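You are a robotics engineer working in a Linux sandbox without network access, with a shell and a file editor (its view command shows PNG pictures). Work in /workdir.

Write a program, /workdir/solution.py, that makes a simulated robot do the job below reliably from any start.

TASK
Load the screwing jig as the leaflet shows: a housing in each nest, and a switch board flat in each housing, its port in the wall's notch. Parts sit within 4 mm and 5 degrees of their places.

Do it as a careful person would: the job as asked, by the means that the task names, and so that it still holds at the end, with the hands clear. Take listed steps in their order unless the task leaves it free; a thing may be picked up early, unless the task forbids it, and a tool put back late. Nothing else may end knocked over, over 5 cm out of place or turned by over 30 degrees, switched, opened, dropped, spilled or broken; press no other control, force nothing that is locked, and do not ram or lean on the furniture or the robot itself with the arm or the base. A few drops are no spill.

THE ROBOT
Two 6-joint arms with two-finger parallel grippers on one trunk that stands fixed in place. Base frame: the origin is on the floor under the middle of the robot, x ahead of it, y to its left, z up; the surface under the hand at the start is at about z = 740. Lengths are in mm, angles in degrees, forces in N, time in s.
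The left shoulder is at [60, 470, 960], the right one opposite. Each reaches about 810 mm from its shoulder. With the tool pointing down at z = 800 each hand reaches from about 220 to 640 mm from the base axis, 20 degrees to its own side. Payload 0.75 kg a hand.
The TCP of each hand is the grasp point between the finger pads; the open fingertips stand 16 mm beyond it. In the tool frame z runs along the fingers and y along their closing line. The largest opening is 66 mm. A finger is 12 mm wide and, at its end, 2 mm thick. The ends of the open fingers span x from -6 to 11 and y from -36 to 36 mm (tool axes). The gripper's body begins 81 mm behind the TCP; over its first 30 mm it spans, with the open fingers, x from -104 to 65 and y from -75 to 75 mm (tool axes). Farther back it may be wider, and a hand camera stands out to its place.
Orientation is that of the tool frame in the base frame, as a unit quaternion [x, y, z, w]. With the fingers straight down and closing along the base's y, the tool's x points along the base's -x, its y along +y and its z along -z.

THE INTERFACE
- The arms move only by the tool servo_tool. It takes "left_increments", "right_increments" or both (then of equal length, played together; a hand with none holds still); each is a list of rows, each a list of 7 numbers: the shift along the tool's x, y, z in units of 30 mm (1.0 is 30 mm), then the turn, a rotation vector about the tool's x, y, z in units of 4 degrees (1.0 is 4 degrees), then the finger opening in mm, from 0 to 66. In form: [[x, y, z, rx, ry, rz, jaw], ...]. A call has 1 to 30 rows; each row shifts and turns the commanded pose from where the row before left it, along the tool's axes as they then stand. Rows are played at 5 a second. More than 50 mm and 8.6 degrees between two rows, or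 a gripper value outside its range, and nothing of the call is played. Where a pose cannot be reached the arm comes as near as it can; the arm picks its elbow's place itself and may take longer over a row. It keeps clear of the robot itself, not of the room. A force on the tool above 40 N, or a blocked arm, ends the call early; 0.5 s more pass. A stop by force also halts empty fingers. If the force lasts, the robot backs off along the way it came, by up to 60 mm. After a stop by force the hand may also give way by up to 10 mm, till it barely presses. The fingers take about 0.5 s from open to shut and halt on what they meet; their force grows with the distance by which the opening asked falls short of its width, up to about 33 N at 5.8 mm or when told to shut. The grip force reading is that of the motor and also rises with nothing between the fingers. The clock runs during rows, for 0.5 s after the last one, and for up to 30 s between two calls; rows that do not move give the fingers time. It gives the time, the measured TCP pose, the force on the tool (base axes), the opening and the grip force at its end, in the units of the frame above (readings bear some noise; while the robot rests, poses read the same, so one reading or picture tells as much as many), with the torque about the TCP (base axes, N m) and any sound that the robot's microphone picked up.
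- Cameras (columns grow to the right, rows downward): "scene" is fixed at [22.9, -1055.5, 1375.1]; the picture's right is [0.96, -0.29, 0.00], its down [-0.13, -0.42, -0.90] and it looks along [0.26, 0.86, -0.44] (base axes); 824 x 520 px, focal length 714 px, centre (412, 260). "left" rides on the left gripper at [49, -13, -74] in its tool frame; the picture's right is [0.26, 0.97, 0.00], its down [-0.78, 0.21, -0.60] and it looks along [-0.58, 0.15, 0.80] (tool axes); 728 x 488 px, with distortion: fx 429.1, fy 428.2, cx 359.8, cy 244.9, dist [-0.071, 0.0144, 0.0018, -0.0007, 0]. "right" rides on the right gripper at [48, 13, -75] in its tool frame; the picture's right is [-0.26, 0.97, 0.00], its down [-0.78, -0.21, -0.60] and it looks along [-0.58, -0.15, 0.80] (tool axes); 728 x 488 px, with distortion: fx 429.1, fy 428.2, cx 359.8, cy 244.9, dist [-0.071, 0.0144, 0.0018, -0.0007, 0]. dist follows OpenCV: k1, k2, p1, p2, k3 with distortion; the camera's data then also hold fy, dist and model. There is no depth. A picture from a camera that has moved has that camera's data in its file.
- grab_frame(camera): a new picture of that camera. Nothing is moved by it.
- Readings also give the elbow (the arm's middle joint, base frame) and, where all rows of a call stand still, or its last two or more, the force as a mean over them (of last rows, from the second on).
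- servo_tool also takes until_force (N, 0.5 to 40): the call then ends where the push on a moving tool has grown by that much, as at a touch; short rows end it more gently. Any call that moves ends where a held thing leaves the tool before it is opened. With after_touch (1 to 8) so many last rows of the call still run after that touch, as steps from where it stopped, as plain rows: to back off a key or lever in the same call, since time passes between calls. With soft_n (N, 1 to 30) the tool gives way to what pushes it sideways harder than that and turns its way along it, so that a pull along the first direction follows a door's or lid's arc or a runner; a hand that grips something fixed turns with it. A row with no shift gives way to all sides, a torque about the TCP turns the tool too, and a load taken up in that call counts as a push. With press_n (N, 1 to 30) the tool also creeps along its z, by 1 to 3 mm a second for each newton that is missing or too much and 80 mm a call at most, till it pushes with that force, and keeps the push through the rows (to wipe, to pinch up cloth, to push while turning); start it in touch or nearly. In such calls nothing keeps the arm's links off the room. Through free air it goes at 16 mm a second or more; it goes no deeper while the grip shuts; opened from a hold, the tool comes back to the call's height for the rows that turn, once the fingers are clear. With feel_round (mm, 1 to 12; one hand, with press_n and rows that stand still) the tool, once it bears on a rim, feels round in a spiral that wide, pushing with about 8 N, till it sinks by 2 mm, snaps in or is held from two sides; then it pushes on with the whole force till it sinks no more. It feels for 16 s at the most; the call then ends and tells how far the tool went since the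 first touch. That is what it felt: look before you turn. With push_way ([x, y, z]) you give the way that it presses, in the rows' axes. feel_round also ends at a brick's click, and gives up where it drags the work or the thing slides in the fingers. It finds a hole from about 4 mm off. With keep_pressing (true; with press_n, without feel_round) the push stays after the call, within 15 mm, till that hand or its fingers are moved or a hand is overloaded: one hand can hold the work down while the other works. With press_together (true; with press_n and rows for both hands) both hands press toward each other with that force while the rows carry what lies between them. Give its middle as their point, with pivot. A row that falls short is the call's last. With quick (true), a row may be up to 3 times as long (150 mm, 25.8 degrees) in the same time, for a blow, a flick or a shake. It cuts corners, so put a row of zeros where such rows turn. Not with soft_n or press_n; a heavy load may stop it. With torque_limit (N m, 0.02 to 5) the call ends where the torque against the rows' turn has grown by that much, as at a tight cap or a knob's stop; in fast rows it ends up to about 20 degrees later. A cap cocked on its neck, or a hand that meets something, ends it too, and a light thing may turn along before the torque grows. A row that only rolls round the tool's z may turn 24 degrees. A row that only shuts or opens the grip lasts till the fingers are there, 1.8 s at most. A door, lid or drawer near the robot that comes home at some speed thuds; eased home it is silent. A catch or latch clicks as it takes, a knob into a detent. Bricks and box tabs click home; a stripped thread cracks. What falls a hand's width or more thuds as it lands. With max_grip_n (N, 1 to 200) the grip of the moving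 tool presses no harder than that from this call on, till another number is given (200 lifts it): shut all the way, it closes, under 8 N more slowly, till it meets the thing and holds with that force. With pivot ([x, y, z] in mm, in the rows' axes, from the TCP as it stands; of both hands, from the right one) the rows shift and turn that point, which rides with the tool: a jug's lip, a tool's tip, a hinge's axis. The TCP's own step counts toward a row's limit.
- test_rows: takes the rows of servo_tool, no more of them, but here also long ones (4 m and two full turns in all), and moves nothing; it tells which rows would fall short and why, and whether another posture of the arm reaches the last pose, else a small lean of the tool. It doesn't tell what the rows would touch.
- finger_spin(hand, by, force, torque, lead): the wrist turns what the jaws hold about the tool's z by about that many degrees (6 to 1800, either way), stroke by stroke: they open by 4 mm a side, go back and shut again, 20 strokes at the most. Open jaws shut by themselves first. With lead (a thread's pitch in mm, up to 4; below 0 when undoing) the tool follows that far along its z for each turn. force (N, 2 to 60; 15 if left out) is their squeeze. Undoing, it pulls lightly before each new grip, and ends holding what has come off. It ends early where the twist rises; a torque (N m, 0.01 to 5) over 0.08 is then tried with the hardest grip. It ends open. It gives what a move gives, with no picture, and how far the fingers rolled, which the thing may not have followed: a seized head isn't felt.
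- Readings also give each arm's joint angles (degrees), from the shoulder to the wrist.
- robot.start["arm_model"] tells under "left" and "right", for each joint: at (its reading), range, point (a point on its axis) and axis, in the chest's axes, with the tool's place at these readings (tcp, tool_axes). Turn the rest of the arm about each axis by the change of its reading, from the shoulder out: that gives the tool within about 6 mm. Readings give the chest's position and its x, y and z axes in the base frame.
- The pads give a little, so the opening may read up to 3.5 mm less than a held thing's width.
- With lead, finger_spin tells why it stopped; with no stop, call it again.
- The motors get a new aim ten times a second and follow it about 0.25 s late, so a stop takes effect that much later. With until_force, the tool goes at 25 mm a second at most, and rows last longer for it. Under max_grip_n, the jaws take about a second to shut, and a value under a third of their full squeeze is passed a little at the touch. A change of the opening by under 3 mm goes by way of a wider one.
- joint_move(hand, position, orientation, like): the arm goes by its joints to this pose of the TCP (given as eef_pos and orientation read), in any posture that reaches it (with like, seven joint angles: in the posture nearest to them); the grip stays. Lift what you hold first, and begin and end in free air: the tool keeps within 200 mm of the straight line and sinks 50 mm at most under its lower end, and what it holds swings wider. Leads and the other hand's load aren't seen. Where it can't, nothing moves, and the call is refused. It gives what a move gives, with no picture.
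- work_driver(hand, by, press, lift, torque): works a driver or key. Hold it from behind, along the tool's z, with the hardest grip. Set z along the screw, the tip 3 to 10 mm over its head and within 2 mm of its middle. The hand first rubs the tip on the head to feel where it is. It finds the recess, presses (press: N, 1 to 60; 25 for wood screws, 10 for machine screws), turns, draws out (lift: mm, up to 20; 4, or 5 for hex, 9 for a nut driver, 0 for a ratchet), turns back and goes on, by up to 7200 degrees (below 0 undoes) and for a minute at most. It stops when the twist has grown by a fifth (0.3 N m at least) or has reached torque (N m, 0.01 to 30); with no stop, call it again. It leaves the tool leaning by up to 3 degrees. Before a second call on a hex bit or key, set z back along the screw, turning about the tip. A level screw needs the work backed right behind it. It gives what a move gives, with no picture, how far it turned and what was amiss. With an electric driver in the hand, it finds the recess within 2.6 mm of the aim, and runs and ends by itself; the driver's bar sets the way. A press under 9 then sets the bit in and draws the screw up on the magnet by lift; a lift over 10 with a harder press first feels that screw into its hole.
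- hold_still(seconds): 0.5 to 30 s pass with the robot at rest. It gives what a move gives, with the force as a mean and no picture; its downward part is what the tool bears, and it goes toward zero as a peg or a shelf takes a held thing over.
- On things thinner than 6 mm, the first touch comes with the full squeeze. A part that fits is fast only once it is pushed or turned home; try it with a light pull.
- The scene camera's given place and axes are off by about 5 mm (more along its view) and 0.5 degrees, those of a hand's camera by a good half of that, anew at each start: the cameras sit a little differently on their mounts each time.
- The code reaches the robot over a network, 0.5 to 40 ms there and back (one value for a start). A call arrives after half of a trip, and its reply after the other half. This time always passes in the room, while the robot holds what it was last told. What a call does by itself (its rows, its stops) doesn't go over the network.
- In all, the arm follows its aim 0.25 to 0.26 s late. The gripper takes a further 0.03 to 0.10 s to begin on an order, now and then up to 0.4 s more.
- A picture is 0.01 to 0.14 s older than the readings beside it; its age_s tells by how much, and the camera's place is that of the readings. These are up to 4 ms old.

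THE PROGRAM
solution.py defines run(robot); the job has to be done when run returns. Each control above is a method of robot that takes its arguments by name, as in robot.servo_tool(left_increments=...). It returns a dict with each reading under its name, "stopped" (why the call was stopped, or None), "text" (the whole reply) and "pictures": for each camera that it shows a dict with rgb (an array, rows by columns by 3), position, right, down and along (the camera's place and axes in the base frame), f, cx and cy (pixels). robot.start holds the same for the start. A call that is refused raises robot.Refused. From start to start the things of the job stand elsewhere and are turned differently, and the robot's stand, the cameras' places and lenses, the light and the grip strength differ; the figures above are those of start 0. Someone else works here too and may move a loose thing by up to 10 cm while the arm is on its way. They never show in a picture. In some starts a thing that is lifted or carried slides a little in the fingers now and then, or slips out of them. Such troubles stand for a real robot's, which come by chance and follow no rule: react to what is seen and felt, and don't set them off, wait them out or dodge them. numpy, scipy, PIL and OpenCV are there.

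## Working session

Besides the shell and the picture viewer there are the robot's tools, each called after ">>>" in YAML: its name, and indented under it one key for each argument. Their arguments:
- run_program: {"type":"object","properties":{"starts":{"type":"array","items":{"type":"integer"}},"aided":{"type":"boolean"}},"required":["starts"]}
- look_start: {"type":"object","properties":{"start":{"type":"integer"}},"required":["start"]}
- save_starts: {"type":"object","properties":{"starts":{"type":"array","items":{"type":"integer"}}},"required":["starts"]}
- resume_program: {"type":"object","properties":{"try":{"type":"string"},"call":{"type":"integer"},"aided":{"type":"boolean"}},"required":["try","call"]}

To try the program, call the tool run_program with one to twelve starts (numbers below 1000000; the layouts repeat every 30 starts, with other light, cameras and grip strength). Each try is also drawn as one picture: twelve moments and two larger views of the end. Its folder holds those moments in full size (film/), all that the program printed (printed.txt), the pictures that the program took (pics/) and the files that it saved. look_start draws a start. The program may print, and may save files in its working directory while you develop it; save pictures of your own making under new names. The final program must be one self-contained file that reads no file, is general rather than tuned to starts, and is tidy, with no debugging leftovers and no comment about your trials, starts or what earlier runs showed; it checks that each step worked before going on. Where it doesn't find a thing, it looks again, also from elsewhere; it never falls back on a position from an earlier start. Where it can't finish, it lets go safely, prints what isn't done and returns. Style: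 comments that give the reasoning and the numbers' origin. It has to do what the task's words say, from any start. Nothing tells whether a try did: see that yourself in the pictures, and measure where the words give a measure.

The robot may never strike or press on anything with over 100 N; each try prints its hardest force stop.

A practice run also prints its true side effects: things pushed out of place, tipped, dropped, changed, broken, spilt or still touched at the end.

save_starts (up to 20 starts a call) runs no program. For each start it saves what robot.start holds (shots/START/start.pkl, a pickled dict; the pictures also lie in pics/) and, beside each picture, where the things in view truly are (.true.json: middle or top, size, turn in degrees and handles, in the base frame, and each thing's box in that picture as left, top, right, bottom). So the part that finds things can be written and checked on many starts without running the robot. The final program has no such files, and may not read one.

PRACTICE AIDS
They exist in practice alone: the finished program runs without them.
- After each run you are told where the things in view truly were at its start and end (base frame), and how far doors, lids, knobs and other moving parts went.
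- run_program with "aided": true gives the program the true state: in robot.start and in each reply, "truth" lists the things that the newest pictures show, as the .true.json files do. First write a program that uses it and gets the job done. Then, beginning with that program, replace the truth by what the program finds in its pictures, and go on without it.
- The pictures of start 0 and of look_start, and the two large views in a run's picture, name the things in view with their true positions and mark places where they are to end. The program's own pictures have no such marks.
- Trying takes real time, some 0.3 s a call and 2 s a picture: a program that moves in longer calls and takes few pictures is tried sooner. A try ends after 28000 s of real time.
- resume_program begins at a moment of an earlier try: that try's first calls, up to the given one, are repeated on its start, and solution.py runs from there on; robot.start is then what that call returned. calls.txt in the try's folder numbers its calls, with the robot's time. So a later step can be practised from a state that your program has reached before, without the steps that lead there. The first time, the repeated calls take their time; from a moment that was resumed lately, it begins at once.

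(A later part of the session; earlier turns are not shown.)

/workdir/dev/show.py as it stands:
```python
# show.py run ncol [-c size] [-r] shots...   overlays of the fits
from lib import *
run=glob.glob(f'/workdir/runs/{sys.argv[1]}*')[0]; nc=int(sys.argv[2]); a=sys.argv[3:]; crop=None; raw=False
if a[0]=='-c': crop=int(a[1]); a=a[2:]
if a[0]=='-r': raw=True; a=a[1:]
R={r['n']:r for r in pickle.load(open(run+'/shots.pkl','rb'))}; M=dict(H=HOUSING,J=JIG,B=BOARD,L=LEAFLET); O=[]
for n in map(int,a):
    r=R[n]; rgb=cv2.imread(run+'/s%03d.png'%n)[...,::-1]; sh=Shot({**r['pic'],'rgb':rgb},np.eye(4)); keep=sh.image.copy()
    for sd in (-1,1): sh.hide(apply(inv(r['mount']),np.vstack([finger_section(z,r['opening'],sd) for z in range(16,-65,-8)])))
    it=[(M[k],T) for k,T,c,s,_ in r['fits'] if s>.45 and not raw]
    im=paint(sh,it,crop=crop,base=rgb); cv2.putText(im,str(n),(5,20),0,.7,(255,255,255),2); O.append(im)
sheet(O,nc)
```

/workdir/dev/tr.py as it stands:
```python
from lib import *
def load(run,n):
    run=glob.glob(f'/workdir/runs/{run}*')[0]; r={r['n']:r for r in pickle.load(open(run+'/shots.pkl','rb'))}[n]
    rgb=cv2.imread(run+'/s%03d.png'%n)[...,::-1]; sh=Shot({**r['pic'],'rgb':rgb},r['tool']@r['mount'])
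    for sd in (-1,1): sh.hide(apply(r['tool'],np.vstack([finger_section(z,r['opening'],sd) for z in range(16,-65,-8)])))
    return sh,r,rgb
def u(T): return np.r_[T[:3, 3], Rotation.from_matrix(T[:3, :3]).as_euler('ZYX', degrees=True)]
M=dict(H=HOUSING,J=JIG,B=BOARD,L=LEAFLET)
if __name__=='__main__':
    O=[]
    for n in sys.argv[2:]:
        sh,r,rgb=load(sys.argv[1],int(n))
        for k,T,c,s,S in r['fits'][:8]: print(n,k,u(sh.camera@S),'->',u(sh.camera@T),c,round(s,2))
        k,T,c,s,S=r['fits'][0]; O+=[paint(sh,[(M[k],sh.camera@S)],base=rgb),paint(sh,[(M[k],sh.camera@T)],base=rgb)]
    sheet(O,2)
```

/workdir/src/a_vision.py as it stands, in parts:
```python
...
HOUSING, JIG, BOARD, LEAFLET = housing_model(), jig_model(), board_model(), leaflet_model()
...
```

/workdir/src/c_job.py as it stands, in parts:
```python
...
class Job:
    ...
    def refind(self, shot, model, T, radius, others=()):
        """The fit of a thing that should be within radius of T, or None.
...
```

```bash
cd /workdir; grep -v '~' runs/022_start50/log.txt | grep -B8 -A22 '!! travel' | cut -c1-150
```

```text
    . c112 t216 r2 [329.8  18.4 777.8 177.6  -0.4   0.3] r555 F [1.5, 5.1, 1.9] w 41.5  
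    . c113 t217 r5 [330.1  19.9 789.4 177.4  -0.3   0.1] err [0.3 1.5 1.6] r556 F [2.2, 6.2, -4.2] w 42.6  
    # shot 40 c114 right askew [-1.4  0.  -0. ] sunk 1.1
    < see_held [-57.   -0.7  47.9   0.7   6.    0.4]
   < pick [-57.   -0.7  47.9   0.7   6.    0.4]
   > carry right housing H[272.9  23.1 741.9 176.7   5.7  -0.3] [-57.   -0.7  47.9   0.7   6.    0.4] [ 419.  -128.6  774.    -3.6    0.    -0. ]
    > travel right [ 357.3 -125.1  815.7   -2.9   -6.     0.3] 0
     . c115 t218 r51 [332.   22.  801.6 177.2  -0.8  -1. ] err [-25.3 147.1 -14. ] r556 F [0.8, 1.2, 2.1] w 0.0 stopped in row 3 (right hand): the hel
    !! travel the right arm was stopped (stopped in row 3 (right hand): the held thing left the tool; the commanded pose is now the measured one)
   !! carry the right arm was stopped (stopped in row 3 (right hand): the held thing left the tool; the commanded pose is now the measured one)
  !! shift the right arm was stopped (stopped in row 3 (right hand): the held thing left the tool; the commanded pose is now the measured one)
Nest 3, housing: the right arm was stopped (stopped in row 3 (right hand): the held thing left the tool; the commanded pose is now the measured one).
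  . c116 t220 r2 [332.1  21.6 801.4 177.2  -0.8  -0.9] r557 F [-2.5, -3.6, 1.1] w 8.1  
  . c117 t222 r7 [330.6  20.2 864.8 177.5  -0.8  -0.8] err [-1.5 -1.4 -0.2] r563 F [-0.3, -0.1, -4.9] w 8.1  
  > shift housing 2
   > plan housing H[274.5  26.3 754.5 176.5   5.2  -1.4] 2
   < plan (right, 4, None)
   > sight_place right housing 2 [-58.6   0.   41.1   0.   10.    0. ]
    > travel right [ 360.5 -125.   861.1   -3.6   10.     0. ] 60 20 12
     . c118 t228 r27 [ 361.1 -124.4  861.9   -3.1   10.1    0.3] err [0.6 0.6 0.8] r485 F [9.0, 9.6, -1.9] w 60.0  
    # shot 41 c119 right askew [-1.1  0.8 -0. ] sunk 1.5
    < see_jig True
    > travel right [ 360.9 -125.1  811.1   -3.5   10.     0. ] 60 4 6
     . c120 t231 r9 [ 361.7 -124.7  811.2   -4.3   10.    -0.1] err [0.8 0.4 0.1] r479 F [1.7, 1.7, 2.5] w 60.0  
    # shot 42 c121 right askew [-0.6  0.8  0. ] sunk 3.6
    < see_jig True
   < sight_place [ 419.8 -129.   750.    -3.7    0.     0. ]
   > pick right housing H[274.5  26.3 754.5 176.5   5.2  -1.4] 4
    > travel right [328.9  21.9 880.8 176.2  15.2  -1.4] 60 20 12
     . c122 t237 r30 [328.1  20.9 881.1 176.3  15.3  -1.6] err [-0.8 -1.   0.3] r543 F [4.7, 9.9, -2.2] w 60.0  
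    > look right housing [274.5  26.3] 100
```

```bash
cd /workdir; grep -v '~' runs/022_start52/log.txt | grep '> shift\|< plan\|> plan\|^Nest\|# shot\|< look' | awk '/> shift housing 2/{n++} n>=1&&n<=8' | cut -c1-130 | head -60; cd dev; python3 tr.py 022_start52 45; python3 show.py 022_start52 3 45 50 55 60 65 70
```

```text
  > shift housing 2
   > plan housing H[563.6 213.  742.3 172.3  -0.2  -0.7] 2
   < plan (left, 5, [330.  76. 740.  80.   0.   0.])
     # shot 29 c84 left askew [-0.3  0.3  0. ] sunk 3.9
    < look (shot29, ())
     # shot 30 c87 left askew [-0.3  0.3  0. ] sunk 3.9
    < look (shot30, (H[572.5 218.8 740.  171.9   0.    0. ]))
    # shot 31 c89 left askew [-1.3 -1.  -0. ] sunk 2.9
    # shot 32 c94 left askew [-1.3 -1.  -0. ] sunk 2.9
    # shot 33 c97 left askew [-1.3 -1.  -0. ] sunk 2.9
    # shot 34 c102 left askew [-0.3  0.3  0. ] sunk 3.9
    # shot 35 c104 left askew [-0.3  0.3  0. ] sunk 3.9
  > shift housing 2
   > plan housing H[327.8  75.7 738.9  80.6   0.1   0.6] 2
   < plan (right, 0, None)
    # shot 36 c111 right askew [-4.3 -4.3  0.1] sunk 6.7
    # shot 37 c113 right askew [-3.9 -5.2  0.1] sunk 7.4
     # shot 38 c115 right askew [-3.9 -4.9  0.1] sunk 6.1
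    < look (shot38, (H[390.  117.1 740.   95.9   0.    0. ]))
Nest 3, housing: it is no longer where it was seen.
  > shift housing 2
   > plan housing H[390.  117.1 740.   95.9   0.    0. ] 2
   < plan (right, 3, None)
    # shot 39 c118 right askew [-3.3 -5.3  0.1] sunk 4.2
    # shot 40 c120 right askew [-2.3 -5.2  0. ] sunk -1.9
     # shot 41 c123 right askew [-1.9 -4.4  0. ] sunk -3.4
    < look (shot41, ())
       # shot 42 c127 right askew [-1.9 -4.4  0. ] sunk -3.4
      < look (shot42, (H[382.8 123.8 745.2  98.3  -0.6   0.2]))
Nest 3, housing: it is no longer where it was seen.
  > shift housing 2
   > plan housing H[382.8 123.8 745.2  98.3  -0.6   0.2] 2
   < plan (right, 3, None)
    # shot 43 c129 right askew [-2.  -5.3  0. ] sunk 2.5
    # shot 44 c131 right askew [-2.3 -5.   0. ] sunk -2.2
     # shot 45 c134 right askew [-1.9 -4.5  0. ] sunk -3.6
    < look (shot45, ())
       # shot 46 c137 right askew [-1.9 -4.5  0. ] sunk -3.6
      < look (shot46, (H[385.1 122.  739.3  98.1  -0.2  -0.7]))
Nest 3, housing: it is no longer where it was seen.
  > shift housing 2
   > plan housing H[385.1 122.  739.3  98.1  -0.2  -0.7] 2
   < plan (right, 2, None)
    # shot 47 c139 right askew [-2.1 -6.   0. ] sunk 9.1
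    # shot 48 c141 right askew [-2.9 -5.5  0.1] sunk 1.6
     # shot 49 c144 right askew [-2.6 -4.8  0.1] sunk -0.8
    < look (shot49, ())
       # shot 50 c147 right askew [-2.6 -4.8  0.1] sunk -0.8
      < look (shot50, (H[385.1 122.1 739.7  98.   -0.2  -0.6]))
Nest 3, housing: it is no longer where it was seen.
  > shift housing 2
   > plan housing H[385.1 122.1 739.7  98.   -0.2  -0.6] 2
   < plan (right, 15, None)
    # shot 51 c149 right askew [-2.1 -6.   0. ] sunk 9.1
    # shot 52 c151 right askew [-2.4 -5.2  0. ] sunk -1.6
     # shot 53 c154 right askew [-2.1 -4.6  0. ] sunk -3.8
    < look (shot53, ())
       # shot 54 c158 right askew [-2.1 -4.6  0. ] sunk -3.8
      < look (shot54, (H[382.6 123.3 745.1  98.3  -0.6   0.2]))
Nest 3, housing: it is no longer where it was seen.
45 J [ 416.95 -188.14  750.     -5.31    0.      0.  ] -> [ 416.95 -188.14  750.     -5.31    0.      0.  ] 0 0.0
45 J [ 409.48 -187.45  750.     -5.31    0.      0.  ] -> [ 409.48 -187.45  750.     -5.31    0.      0.  ] 0 0.0
45 J [ 416.26 -195.61  750.     -5.31    0.      0.  ] -> [ 416.26 -195.61  750.     -5.31    0.      0.  ] 0 0.0
45 J [ 417.64 -180.68  750.     -5.31    0.      0.  ] -> [ 417.64 -180.68  750.     -5.31    0.      0.  ] 0 0.0
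45 J [ 424.42 -188.84  750.     -5.31    0.      0.  ] -> [ 424.42 -188.84  750.     -5.31    0.      0.  ] 0 0.0
45 J [ 408.79 -194.92  750.     -5.31    0.      0.  ] -> [ 408.79 -194.92  750.     -5.31    0.      0.  ] 0 0.0
45 J [ 410.18 -179.98  750.     -5.31    0.      0.  ] -> [ 410.18 -179.98  750.     -5.31    0.      0.  ] 0 0.0
45 J [ 423.72 -196.31  750.     -5.31    0.      0.  ] -> [ 423.72 -196.31  750.     -5.31    0.      0.  ] 0 0.0
```

View /tmp/m0.png

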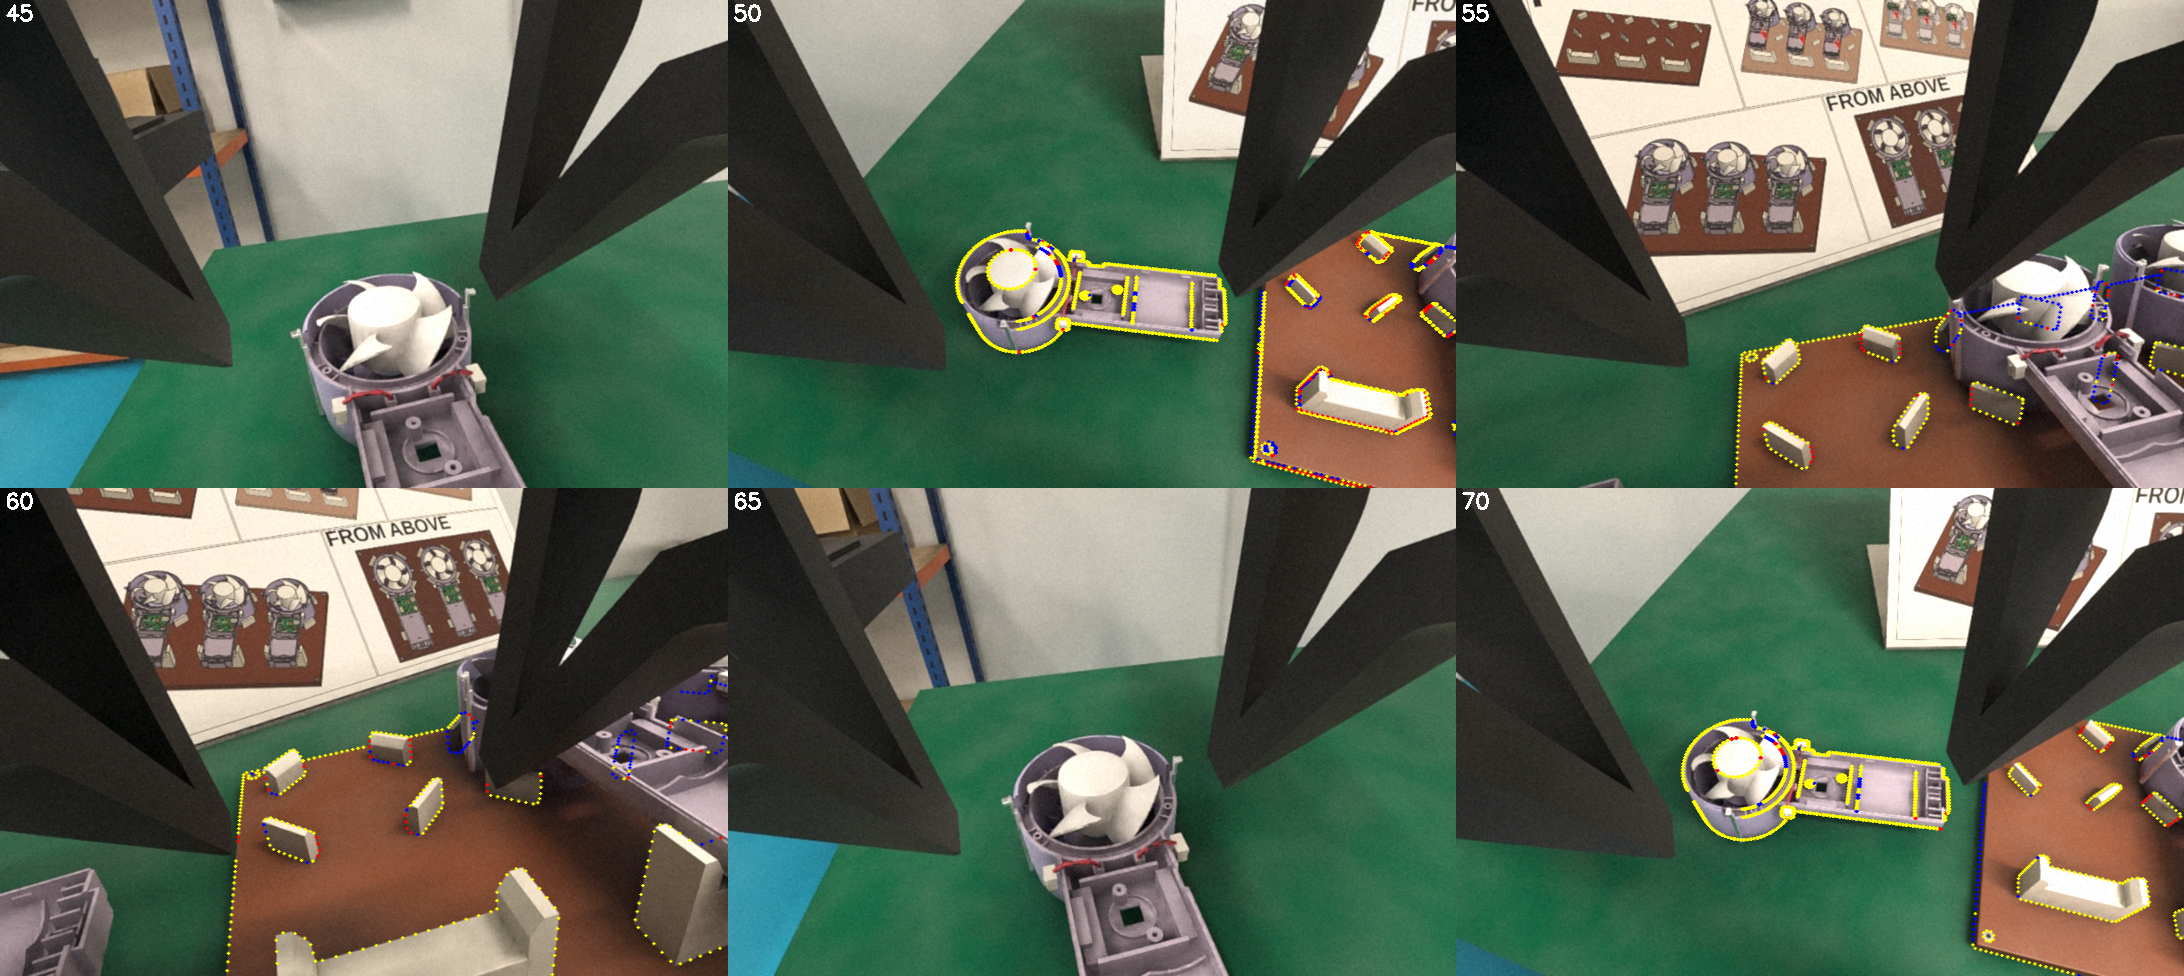

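```bash
cd /workdir/dev; cat > t8.py <<'E'
from tr import *
J=Job.__new__(Job)
for n in (45,65,49,53):
    sh,r,_=load('022_start52',n); H=[f for f in r['fits'] if f[0]=='H']; S=sh.camera@H[-1][4]
    print(n,'prior',u(S)); 
    for f in H[:-1]: print('   cand',u(sh.camera@f[4]),'->',u(sh.camera@f[1]),f[2],round(f[3],2))
    g=J.refind(sh,HOUSING,S,30); print('  refind',g and (u(g.pose),g.share,g.count,g.spread))
E
python3 t8.py; cat > t9.py <<'E'
import sys,glob,re,numpy as np
np.set_printoptions(suppress=True,precision=1,linewidth=150)
for run in sorted(glob.glob('/workdir/runs/02[012]*')):
    A={'left':[],'right':[]}
    for l in open(run+'/log.txt'):
        if m:=re.search(r'# shot \d+ c\d+ (\w+) askew \[([^]]*)\] sunk (\S+)',l): A[m[1]].append([*map(float,m[2].split()[:2]),float(m[3])])
    a=np.array(A['right'][2:])
    if len(a): print(run[-7:],np.median(a,0),'range',np.ptp(a,axis=0),end=' | ')
E
python3 t9.py
```

```text
45 prior [382.84 123.75 745.24  98.26  -0.55   0.2 ]
   cand [394.84 143.75 743.   102.     0.     0.  ] -> [399.32 131.08 754.77  96.7   -0.24  -2.29] 359 0.31
   cand [410.84 163.75 743.    90.     0.     0.  ] -> [407.96 160.83 739.73  88.51   4.47   5.05] 384 0.15
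   cand [402.84 119.75 743.   -96.     0.     0.  ] -> [402.83 122.45 747.84 -96.96   2.33   3.36] 461 0.13
   cand [386.84 167.75 743.   180.     0.     0.  ] -> [ 391.04  168.71  739.41 -179.13    4.62   -5.69] 416 0.11
   cand [422.84 207.75 743.    72.     0.     0.  ] -> [422.38 201.86 743.12  72.87   3.63   0.23] 421 0.11
  refind None
65 prior [382.66 123.87 745.26  98.42  -0.55   0.14]
   cand [386.66 135.87 743.   102.     0.     0.  ] -> [393.22 128.9  748.88  97.51   0.93  -1.31] 380 0.3
   cand [398.66 107.87 743.   -96.     0.     0.  ] -> [399.99 112.96 739.19 -98.16   5.15   1.27] 496 0.08
   cand [406.66 155.87 743.    90.     0.     0.  ] -> [407.62 165.75 728.14  90.05   3.23  -1.55] 420 0.16
   cand [414.66 187.87 743.    84.     0.     0.  ] -> [409.15 180.34 748.73  85.27   1.71   3.05] 430 0.11
   cand [394.66  59.87 743.   -96.     0.     0.  ] -> [393.85  61.57 740.7  -95.12  -1.19   0.88] 432 0.16
  refind (array([394.47, 123.17, 752.34,  96.23,  -1.15,   0.12]), np.float64(0.9132791327913279), 369, array([0.23, 0.14, 0.15, 0.2 , 0.17, 0.08]))
49 prior [385.14 121.99 739.32  98.13  -0.18  -0.67]
   cand [389.14 133.99 743.   102.     0.     0.  ] -> [393.05 129.82 747.47  97.06   1.17   0.06] 380 0.3
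   cand [401.14 105.99 743.   -90.     0.     0.  ] -> [401.22 107.17 744.59 -91.14   4.82   1.42] 499 0.1
   cand [381.14 157.99 743.   102.     0.     0.  ] -> [388.24 149.96 735.73  99.53   8.15  -1.93] 410 0.14
   cand [405.14 153.99 743.    90.     0.     0.  ] -> [405.22 152.95 736.27  89.26   6.93  -1.92] 421 0.15
   cand [397.14  57.99 743.   -90.     0.     0.  ] -> [394.68  62.58 739.05 -94.    -0.68   0.42] 437 0.16
  refind (array([395.03, 122.78, 751.54,  96.07,  -1.16,   0.09]), np.float64(0.9078947368421053), 380, array([0.23, 0.14, 0.14, 0.18, 0.16, 0.08]))
53 prior [385.12 122.06 739.67  98.02  -0.25  -0.59]
   cand [393.12 142.06 743.   102.     0.     0.  ] -> [398.92 129.64 754.52  96.3    0.53  -1.74] 348 0.3
   cand [417.12 162.06 743.    84.     0.     0.  ] -> [410.96 176.82 727.39  89.19   0.61   8.88] 390 0.16
   cand [389.12 166.06 743.   180.     0.     0.  ] -> [391.94 150.11 756.7  173.96  -2.72   3.71] 420 0.11
   cand [417.12 194.06 743.    72.     0.     0.  ] -> [418.69 182.61 757.84  70.68  -4.87   0.07] 417 0.08
   cand [417.12 138.06 743.    54.     0.     0.  ] -> [417.47 147.57 740.51  52.88  -3.48   3.25] 373 0.16
  refind None
start30 [-0.3 -2.2  1.1] range [2.3 1.2 6.8] | start31 [-0.2 -1.7  2.6] range [1.5 0.8 8.6] | start32 [ 0.8 -1.1  2.3] range [1.8 1.1 5.4] | start33 [-1.4 -0.9  3.5] range [1.3 1.7 7.9] | start43 [-2.3 -0.1  2.6] range [2.  1.7 8.2] | start58 [-0.3 -0.9  1.5] range [1.4 1.4 5.6] | start34 [0.1 1.6 3.7] range [2.6 1.8 8.2] | start36 [-1.9  0.1  3.9] range [1.3 2.2 6.6] | start37 [-4.  -2.9  3.7] range [ 3.3  3.3 11.3] | start38 [-2.4 -2.   4. ] range [ 2.   2.3 12. ] | start40 [-1.6  0.7  4.9] range [1.2 1.6 5.1] | start41 [-0.6  2.8  1.6] range [1.7 0.7 4.8] | start42 [1.9 1.4 1.9] range [1.  2.5 6.5] | start44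 [-0.9 -0.8  2.8] range [1.5 1.9 8. ] | start45 [1.3 2.1 1.2] range [ 2.2  4.8 10.1] | start46 [-0.1 -0.3  3.3] range [1.7 0.7 7.8] | start47 [-1.6 -0.4  4. ] range [0.7 1.5 6.7] | start39 [-2.5 -1.3  4.4] range [1.3 2.7 6. ] | start48 [1.5 0.7 1.5] range [1.4 2.4 9.5] | start49 [1.5 1.  2.3] range [0.9 1.9 9.1] | start50 [-1.2  1.1  1.6] range [1.2 2.3 6.1] | start51 [-0.4  3.4  2.3] range [2.7 1.2 6.9] | start52 [-2.5 -4.8  2. ] range [ 3.9  4.2 15.9] | start53 [-2.2 -2.7  6. ] range [2.1 2.5 9.5] | start54 [-1.8  0.6  3.2] range [0.9 2.1 5.6] | start55 [ 2.  -1.7  3.2] range [1.2 1.5 4.3] | start56 [0.  0.9 2.3] range [1.9 1.6 7.4] | start57 [2.4 0.9 1. ] range [2.4 2.7 8.7] | start59 [-3.5 -1.8  3.6] range [ 2.5  3.9 11.7] | 
```

```bash
cd /workdir; wc -l src/*.py; cat src/a_vision.py
```

```text
  412 src/a_vision.py
  228 src/b_arm.py
  649 src/c_job.py
 1289 total
"""Load the screwing jig: a fan housing into each nest, then a switch board into each housing.

The arm's readings are several millimetres and degrees off, and a board has half a millimetre of room. So every
approach is measured by the hand's own camera: edge models of the parts are fitted to its pictures, and the
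readings only serve to make the short moves that those measurements ask for.

Units are mm, degrees, N and s. Poses are 4 x 4 matrices, in the base frame unless said otherwise.
"""
import itertools
from dataclasses import dataclass

import cv2
import numpy as np
from numpy.linalg import inv, norm
from scipy.spatial import ConvexHull
from scipy.spatial.transform import Rotation

TABLE = 740.0  # height of the work surface, from the robot's description


# ---------------------------------------------------------------------------------------------------- geometry

def pose(x=0.0, y=0.0, z=0.0, yaw=0.0, pitch=0.0, roll=0.0):
    T = np.eye(4)
    T[:3, :3] = Rotation.from_euler("ZYX", [yaw, pitch, roll], degrees=True).as_matrix()
    T[:3, 3] = x, y, z
    return T


def twist(v):
    """The pose for a shift and a rotation vector, given as six numbers."""
    T = np.eye(4)
    T[:3, :3] = Rotation.from_rotvec(v[3:], degrees=True).as_matrix()
    T[:3, 3] = v[:3]
    return T


def untwist(T):
    return np.r_[T[:3, 3], Rotation.from_matrix(T[:3, :3]).as_rotvec(degrees=True)]


def apply(T, points):
    """The points as moved by a pose, or by each of a stack of poses."""
    shift = T[:3, 3] if T.ndim == 2 else T[..., None, :3, 3]
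    return np.asarray(points, float) @ np.swapaxes(T[..., :3, :3], -1, -2) + shift


def wrap(angle):
    return (angle + 180) % 360 - 180


def heading(T):
    """The turn about the vertical, taken from the y axis, which stays level when a tool is pitched."""
    return np.degrees(np.arctan2(-T[..., 0, 1], T[..., 1, 1]))


def tilt(T):
    return np.degrees(np.arccos(np.clip(T[2, 2], -1, 1)))


def apart(A, B):
    """The distance between two poses, seen from above."""
    return norm(A[:2, 3] - B[:2, 3])


def box(x0, x1, y0, y1, z0, z1):
    return np.array(list(itertools.product((x0, x1), (y0, y1), (z0, z1))), float)


def ring(x, y, z, radius, count, arc=None):
    a = np.radians(np.linspace(*arc, count) if arc else np.arange(count) * 360 / count)
    return np.c_[x + radius * np.cos(a), y + radius * np.sin(a), np.full(count, float(z))]


# ------------------------------------------------------------------------------------------------- edge models

class Model:
    """A part as convex solids, whose silhouettes show in a picture, and as lines drawn on it.

    Each has a tone: weights for red, green and blue under which it is brighter than what lies around it. Only
    differences across an edge are used, so the colour and strength of the light hardly matter.
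    """

    def __init__(self, spacing, grain):
        self.spacing = spacing  # between the points sampled along its edges
        self.grain = grain      # the cell size when it is searched for
        self.solids, self.bulks, self.edges, self.outlines = [], [], [], {}

    def bulk(self, corners):
        """Room that the hands have to keep out of, though it may be seen through."""
        self.bulks.append((corners, np.unique(ConvexHull(corners).equations.round(5), axis=0)))

    def solid(self, corners, tone, shows=True):
        hull = ConvexHull(corners)
        for i, triangle in enumerate(hull.simplices if shows else ()):
            for corner, j in enumerate(hull.neighbors[i]):
                n1, n2 = hull.equations[i, :3], hull.equations[j, :3]
                if j > i and n1 @ n2 < 0.9999:
                    a, b = corners[np.delete(triangle, corner)]
                    self.edges.append((a, b, n1, n2, corners.mean(0), tone, 0.0, len(self.solids)))
        self.bulk(corners)
        self.solids.append((self.bulks[-1][1], tone))

    def line(self, points, tone, width=0.0, closed=True, facing=(0, 0, 1)):
        """A step in tone, brighter to the left of its course; or, with a width, a bright ridge."""
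        points, facing = np.asarray(points, float), np.asarray(facing, float)
        for a, b in zip(points, np.roll(points, -1, 0) if closed else points[1:]):
            self.edges.append((a, b, facing, facing, a + np.cross(facing, b - a), tone, width, -1))

    def finish(self):
        a, b, *traits = (np.array(column) for column in zip(*self.edges))
        length = norm(b - a, axis=1)
        count = np.maximum(1, np.round(length / self.spacing)).astype(int)
        edge = np.repeat(np.arange(len(a)), count)
        share = np.concatenate([(np.arange(n) + 0.5) / n for n in count])[:, None]
        self.points = a[edge] + share * (b - a)[edge]
        self.along = ((b - a) / length[:, None])[edge]
        self.n1, self.n2, inner, self.tone, self.width, self.owner = (trait[edge] for trait in traits)
        inward = inner - self.points
        inward -= self.along * (inward * self.along).sum(1)[:, None]
        self.inward = inward / norm(inward, axis=1)[:, None]
        return self

    def crossings(self, eye, points):
        """For each solid, the share of the way from the eye to each point at which the sight line enters it."""
        for planes, tone in self.solids:
            height = planes[:, :3] @ eye + planes[:, 3] - 0.1
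            rate = (points - eye) @ planes[:, :3].T
            share = -height / np.where(np.abs(rate) < 1e-9, 1e-9, rate)
            enter = np.where(rate < 0, share, 0).max(1)
            leave = np.where(rate >= 0, share, np.inf).min(1)
            yield np.where(enter < leave, enter, np.inf), tone

    def visible(self, eye):
        """The points that show as an edge: not hidden, and not standing before a solid of their own tone."""
        sight = eye - self.points
        far = norm(sight, axis=1)
        c1, c2 = (self.n1 * sight).sum(1) / far, (self.n2 * sight).sum(1) / far
        index = np.flatnonzero(np.where(self.owner < 0, c1 > 0.2, c1 * c2 < 0))
        owner, keep = self.owner[index], np.ones(len(index), bool)
        for k, (enter, tone) in enumerate(self.crossings(eye, self.points[index])):
            hidden = enter < 1 - 0.8 / far[index]
            merged = np.isfinite(enter) & (owner >= 0) & (self.tone[index] == tone).all(1)
            keep &= ~(hidden | merged) | (owner == k)
        return index[keep]

    def outline(self, eye):
        """About a hundred visible step edges, each with the level direction that leads to its brighter side.

        Directions of view are rounded to 12 degrees, so that the result can be kept for later searches.
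        """
        key = tuple(np.round(np.degrees([np.arctan2(eye[1], eye[0]), np.arctan2(eye[2], norm(eye[:2]))]) / 12))
        if key not in self.outlines:
            sight = pose(yaw=12 * key[0], pitch=-12 * key[1])[:3, 0]
            index = self.visible(sight * 100 * self.grain)
            index = index[self.width[index] == 0]
            index = index[np.linspace(0, len(index) - 1, min(len(index), 110)).astype(int)]
            along, inward = ((v[index] - np.outer(v[index, 2], sight / sight[2]))[:, :2]
                             for v in (self.along, self.inward))
            across = np.c_[-along[:, 1], along[:, 0]] / (norm(along, axis=1)[:, None] + 1e-9)
            self.outlines[key] = index, across * np.sign((across * inward).sum(1))[:, None]
        return self.outlines[key]


LILAC, CREAM, BROWN = (0, -0.7, 1), (0, 0.5, 0.5), (1, -1, 0)
LIGHT, DARK, BLACK = (0.33, 0.34, 0.33), (-0.33, -0.34, -0.33), (0, -1, 0)
GREEN, METAL, BEIGE, AMBER, CHIP = (-0.7, 1, -0.3), (1, 0, 0), (1, 0, -0.3), (1, 0, -1), (0.5, -0.7, 0.2)

# The parts' measures below were taken photogrammetrically, from close hand-camera pictures all round each part.


def housing_model():
    """Origin in the middle of the drum's foot; the open handle runs along -x, with the notch in its -y wall."""
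    m = Model(spacing=2.0, grain=4.0)
    half, top, end = 20.64, 38.0, -125.3
    m.solid(np.r_[ring(0, 0, top, 34.0, 48), ring(0, 0, 5.6, 32.8, 48), ring(0, 0, 0, 29.6, 48)], LILAC)
    m.solid(np.r_[ring(0, 0, 45.8, 34.0, 25, (-90, 90)), ring(0, 0, 36, 33.95, 25, (-90, 90))], LILAC)
    m.solid(box(end, -25, -17.7, 17.7, 27.4, 29), LILAC, shows=False)  # the handle's floor, and its walls
    for side, x0, x1, z in ((1, end, -26, top), (-1, end, -52.42, top), (-1, -52.42, -42.91, 34.35),
                            (-1, -42.91, -26, top)):
        section = (half - 1.4, z), (half, z), (half, 33.7), (19.5, 29.5), (17.3, 26.8)
        m.solid(np.array([(x, side * y, h) for x in (x0, x1) for y, h in section]), LILAC)
    m.solid(box(end, end + 1.4, -half, half, 32.5, top), LILAC)
    m.solid(box(-127.84, end + 1, -11.15, 11.15, 34, 37.87), LILAC)
    m.solid(box(-37.56, -31.29, 22.36, 26.46, 33.59, 39.67), CREAM)  # the two plugs
    m.solid(box(-38.44, -30.41, -26.38, -22.26, 33.36, 39.67), CREAM)
    m.solid(np.r_[ring(0, 0, 51.94, 14.25, 24), ring(0, 0, top, 14.25, 24)], LIGHT, shows=False)  # the rotor's hub
    m.line(ring(0, 0, 51.94, 14.25, 32), LIGHT)
    m.bulk(np.r_[ring(0, 0, 50, 28, 12), ring(0, 0, top, 28, 12)])  # its blades
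    for radius, z in ((33.26, top), (28.38, 38.58)):  # the drum's double rim
        m.line(ring(0, 0, z, radius, 24, (105, 255)), LIGHT, width=1.1, closed=False)
    for x in (-38.42, -68.34):  # the ribs before and behind the board's bay
        m.line([(x, -14, 36.17), (x, 13.5, 36.17)], LIGHT, width=1.2, closed=False)
    for x in (-74.21, -109.15):  # the batteries' cradles
        course = zip((-17, -11, -5, 0, 5, 11, 17), (33.1, 30.1, 30.7, 32.9, 30.7, 30.1, 33.1))
        m.line([(x, y, z) for y, z in course], LIGHT, width=1.0, closed=False)
    for x, y in ((-43.62, 1.46), (-62.98, -5.35)):  # the screw bosses
        m.line(ring(x, y, 33.17, 2.66, 10), LIGHT)
        m.line(ring(x, y, 33.17, 0.82, 8), DARK)
    return m.finish()


NESTS = [pose(46.0, y, 0) for y in (-90, 0, 90)]  # a housing's pose on the jig, from right to left
PLATE = 10.0                                      # the jig's thickness


def jig_model():
    """Origin in the middle of the plate's top; a nest is four posts round the drum and a saddle for the handle."""
    m = Model(spacing=3.0, grain=5.0)
    m.solid(box(-92.68, 92.68, -138.61, 138.61, -9.6, 0), BROWN)
    post = [(r, s, z) for s in (-10, 10)
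            for r, z in ((33.88, 0), (39.75, 0), (39.75, 13), (36.86, 13), (33.88, 9.17))]
    ear = np.array([(x, y, z) for x in (-107.62, -93.87)
                    for y, z in ((21.3, 21.3), (27.41, 21.3), (27.41, 33.47), (24.47, 33.47), (21.3, 29.36))])
    for nest in NESTS:
        for yaw in (45, 135, 225, 315):
            m.solid(apply(nest @ pose(yaw=yaw), post), CREAM)
        for part in (box(-107.62, -93.87, -27.41, 27.41, 0, 22.27), ear, ear * (1, -1, 1)):
            m.solid(apply(nest, part), CREAM)
    for x, y in itertools.product((-87.06, 87.06), (-133.05, 133.05)):  # the screws
        m.line(ring(x, y, 0.3, 3.22, 8), CREAM)
    return m.finish()


def board_model():
    """Origin in the middle of the board's top; the port is at its -y edge, as it is to lie in the housing."""
    m = Model(spacing=1.0, grain=1.2)
    m.solid(box(-13.75, 13.75, -15.7, 15.7, -0.55, 0), GREEN)
    m.solid(box(-10.63, -1.16, 9.32, 15.0, 0, 5.03), BEIGE)  # the wide socket
    m.solid(box(-13.04, -5.53, -15.65, -10.01, 0, 5.03), BEIGE)  # the narrow one
    m.solid(np.r_[box(1.92, 10.02, -18.49, -10.37, 2.11, 2.36), box(4.03, 7.91, -18.49, -10.37, 0, 4.47)], METAL)
    m.solid(box(-1.29, 7.15, -6.52, -3.51, 0, 2.06), AMBER)
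    for chip in ((3.71, 8.97, 6.86, 13.56, 0, 1.22), (2.62, 6.06, -0.91, 2.7, 0, 1.87),
                 (-12.13, -8.34, 0.99, 6.74, 0, 1.11)):
        m.solid(box(*chip), CHIP)
    for x, y in ((9.76, 2.9), (-9.78, -3.99)):  # the gilded screw holes
        m.line(ring(x, y, 0.02, 2.4, 14), METAL)
        m.line(ring(x, y, 0.02, 1.13, 8), DARK)
    return m.finish()


def leaflet_model():
    """Origin in the middle of its lower edge: an A3 card that leans back by 27 degrees, told by its dark prints."""
    m = Model(spacing=8.0, grain=8.0)
    card = pose(pitch=27)
    m.solid(apply(card, box(0, 2, -210, 210, 0, 297)), CREAM)
    for corners in (((-23, 12), (-23, 116), (-176, 116), (-176, 12)), ((185, 50), (153, 118), (14, 84), (47, 13)),
                    ((193, 192), (168, 238), (74, 209), (97, 162))):
        m.line(apply(card, [(0, y, z) for y, z in corners[::-1]]), BLACK, facing=-card[:3, 0])
    m.solid(box(110, 193, -150, 150, 0, 150), CREAM, shows=False)  # its prop
    return m.finish()


def finger_section(z, opening, side):
    """The corners of a finger at height z of the tool frame. It tapers evenly to its tip at z = 16."""
    back = (16 - z) / 40
    return np.array([(x, side * (opening / 2 + y), z) for x in (-1.3 - 13.8 * back, 8.7 + 8.1 * back)
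                     for y in (3.7 * back, 1.8 + 17.0 * back)])


def finger_model(opening):
    m = Model(spacing=1.5, grain=2.5)
    for side in (-1, 1):
        m.solid(np.r_[finger_section(16, opening, side), finger_section(-14, opening, side)], BLACK)
    m.edges = [edge for edge in m.edges if max(edge[0][2], edge[1][2]) > 0]  # the cut at the back isn't real
    return m.finish()


HOUSING, JIG, BOARD, LEAFLET = housing_model(), jig_model(), board_model(), leaflet_model()


# ------------------------------------------------------------------------------------------------------ seeing

def sample(image, uv):
    uv = np.clip(uv, -50, 2000).astype(np.float32)
    return cv2.remap(image, uv[..., 0], uv[..., 1], cv2.INTER_LINEAR, borderValue=(np.nan,) * 3)


class Fit:
    """A model's pose in a picture, with the number of its edge points in view and the share that agree."""

    def __init__(self, T, count=0, share=0.0, spread=None):
        self.pose, self.count, self.share, self.spread = T, count, share, spread


class Shot:
    """A picture together with the pose of its camera."""

    def __init__(self, picture, camera):
        self.image = cv2.GaussianBlur(picture["rgb"].astype(np.float32), (0, 0), 0.7)
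        self.focal = np.array([picture["f"], picture.get("fy", picture["f"])])
        self.centre = np.array([picture["cx"], picture["cy"]])
        self.lens = picture.get("dist", np.zeros(5))
        self.camera = camera

    def project(self, points):
        local = (points - self.camera[:3, 3]) @ self.camera[:3, :3]
        depth = np.maximum(local[..., 2], 5.0)
        x, y = local[..., 0] / depth, local[..., 1] / depth
        k1, k2, p1, p2, k3 = self.lens
        r2 = np.minimum(x * x + y * y, 2.0)
        k = 1 + r2 * (k1 + r2 * (k2 + r2 * k3))
        u = x * k + 2 * p1 * x * y + p2 * (r2 + 2 * x * x)
        v = y * k + 2 * p2 * x * y + p1 * (r2 + 2 * y * y)
        return np.stack([u, v], -1) * self.focal + self.centre

    def shows(self, points):
        return np.isfinite(sample(self.image, self.project(np.asarray(points, float))[None])[0, :, 0])

    def hide(self, points):
        """Blank out the convex thing with these corners, so that its edges aren't taken for a part's."""
        mask = np.zeros(self.image.shape[:2], np.uint8)
        cv2.fillConvexPoly(mask, cv2.convexHull(self.project(points).astype(np.int32)), 1)
        self.image[cv2.dilate(mask, np.ones((7, 7))) > 0] = np.nan

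    def edges(self, model, T, reach, others):
        """Seek the model's visible edges, up to reach pixels to either side of where T puts them.

        Gives their points on the model and in the picture, and the direction, distance and strength of each find.
        """
        eye = self.camera[:3, 3]
        index = model.visible(apply(inv(T), eye))
        points = apply(T, model.points[index])
        clear = self.shows(points)
        for other, where in others:
            for enter, _ in other.crossings(apply(inv(where), eye), apply(inv(where), points)):
                clear &= enter > 0.995
        index, points = index[clear], points[clear]
        if len(index) < 12:
            return None
        uv = self.project(points)
        along, inward = (10 * (self.project(points + 0.1 * v[index] @ T[:3, :3].T) - uv)
                         for v in (model.along, model.inward))
        normal = np.c_[-along[:, 1], along[:, 0]] / norm(along, axis=1)[:, None]
        scale = (inward * normal).sum(1)
        normal *= np.sign(scale)[:, None]

        steps = np.arange(-reach - 0.5, reach + 0.6, 0.5)
        width = model.width[index]
        gap = np.where(width > 0, np.clip(0.5 * width * np.abs(scale) + 1, 1.5, 6), 1.0)
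        inner, middle, outer = (
            (sample(self.image, uv[:, None] + (steps + side * gap[:, None])[..., None] * normal[:, None])
             * model.tone[index][:, None]).sum(2) for side in (1, 0, -1))
        ridge = middle - (inner + outer) / 2 - np.abs(inner - outer) / 4
        contrast = np.nan_to_num(np.where(width[:, None] > 0, ridge, inner - outer))
        core = contrast[:, 1:-1]
        peak = (core >= contrast[:, :-2]) & (core > contrast[:, 2:]) & (core > 4)  # 4 is above the grain
        merit = peak * np.sqrt(np.abs(core)) * np.exp(-(steps[1:-1] / reach) ** 2)
        best = merit.argmax(1) + 1
        low, top, high = (contrast[np.arange(len(index)), best + k] for k in (-1, 0, 1))
        offset = steps[best] + 0.25 * np.clip((high - low) / np.maximum(2 * top - low - high, 1e-3), -1, 1)
        return model.points[index], uv, normal, offset, np.clip(top / 20, 0, 1) * (merit.max(1) > 0)

    def track(self, model, start, doubt=(15, 15, 15, 5, 5, 8), others=()):
        """Fit the model from a guess that may be off by doubt (shifts and turns in the model's own axes).

        The search narrows from the model's grain to two pixels; finds that disagree with the rest lose weight.
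        Others are models, each with its pose, that may stand in the way.
        """
        far = norm(start[:3, 3] - self.camera[:3, 3])
        first = np.clip(2 * model.grain * self.focal[0] / far, 4, 20)
        prior = np.diag(4 / np.square(doubt, dtype=float))
        T = start
        for reach in np.round(np.r_[first, np.geomspace(first, 2, 5), 2]):
            found = self.edges(model, T, reach, others)
            if found is None:
                return Fit(start)
            points, uv, normal, offset, strength = found
            J = np.stack([100 * ((self.project(apply(T @ twist(0.01 * e), points)) - uv) * normal).sum(1)
                          for e in np.eye(6)], 1)
            gone, step = untwist(inv(start) @ T), np.zeros(6)
            for scale in np.geomspace(reach, max(0.5, reach / 6), 6):
                weighted = J.T * strength / (1 + ((offset - J @ step) / scale) ** 2) ** 2
                step = np.linalg.solve(weighted @ J + prior, weighted @ offset - prior @ gone)
            T = T @ twist(step)
        within = max(1, 0.4 * self.focal[0] / far)  # a pixel, or from close by the 0.4 mm that the models are good for
        agree = (np.abs(offset - J @ step) < within) & (strength > 0.3)
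        return Fit(T, len(points), agree.mean(), np.sqrt(np.diag(inv(weighted @ J + prior))))

    def scan(self, model, centre, radius, yaws, count):
        """The most likely poses of a part that stands level, at the height of centre and within radius of it.

        The picture is redrawn as seen from above, once for each height on the part. Then a pose's score is
        a sum of shifted copies of these layers: the contrast across each edge point, capped so that a few strong
        edges don't outweigh many fitting ones.
        """
        cell, eye = model.grain, self.camera[:3, 3]
        plain = np.where(np.isnan(self.image), np.nanmedian(self.image[::8, ::8], axis=(0, 1)), self.image)
        soft = cv2.GaussianBlur(plain, (0, 0), 0.4 * cell * self.focal[0] / norm(centre - eye))
        n, margin = int(radius / cell), int(norm(model.points[:, :2], axis=1).max() / cell) + 3
        ticks = np.arange(-n - margin, n + margin + 1) * cell
        grid = centre + np.stack(np.meshgrid(ticks, ticks, [0], indexing="ij"), -1)[:, :, 0]
        kinds, kind = np.unique(np.c_[np.round(model.points[:, 2] / cell), model.tone], axis=0, return_inverse=True)
        views = {level: sample(soft, self.project(grid + (0, 0, level * cell))) for level in set(kinds[:, 0])}
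        layers = np.array([views[level] @ tone for level, *tone in kinds], np.float32)
        shifted = np.lib.stride_tricks.sliding_window_view(layers, (2 * n + 1,) * 2, axis=(1, 2))
        scores = []
        for yaw in yaws:
            turn = pose(yaw=yaw)[:3, :3]
            index, across = model.outline((eye - centre) @ turn)
            inner, outer = (np.round((model.points[index, :2] / cell + side * across) @ turn[:2, :2].T).astype(int)
                            + margin for side in (1.1, -1.1))
            contrast = shifted[(kind[index], *inner.T)] - shifted[(kind[index], *outer.T)]
            scores.append(np.nansum(np.clip(contrast, -12, 18), axis=0) / len(index))
        best, turn = np.max(scores, 0), np.argmax(scores, 0)
        i, j = np.indices(best.shape)
        for _ in range(count):
            a, b = np.unravel_index(best.argmax(), best.shape)
            if best[a, b] < 2.5:
                return
            yield pose(*(centre + ((a - n) * cell, (b - n) * cell, 0)), yaws[turn[a, b]])
            best[np.hypot(i - a, j - b) < 6] = 0
```

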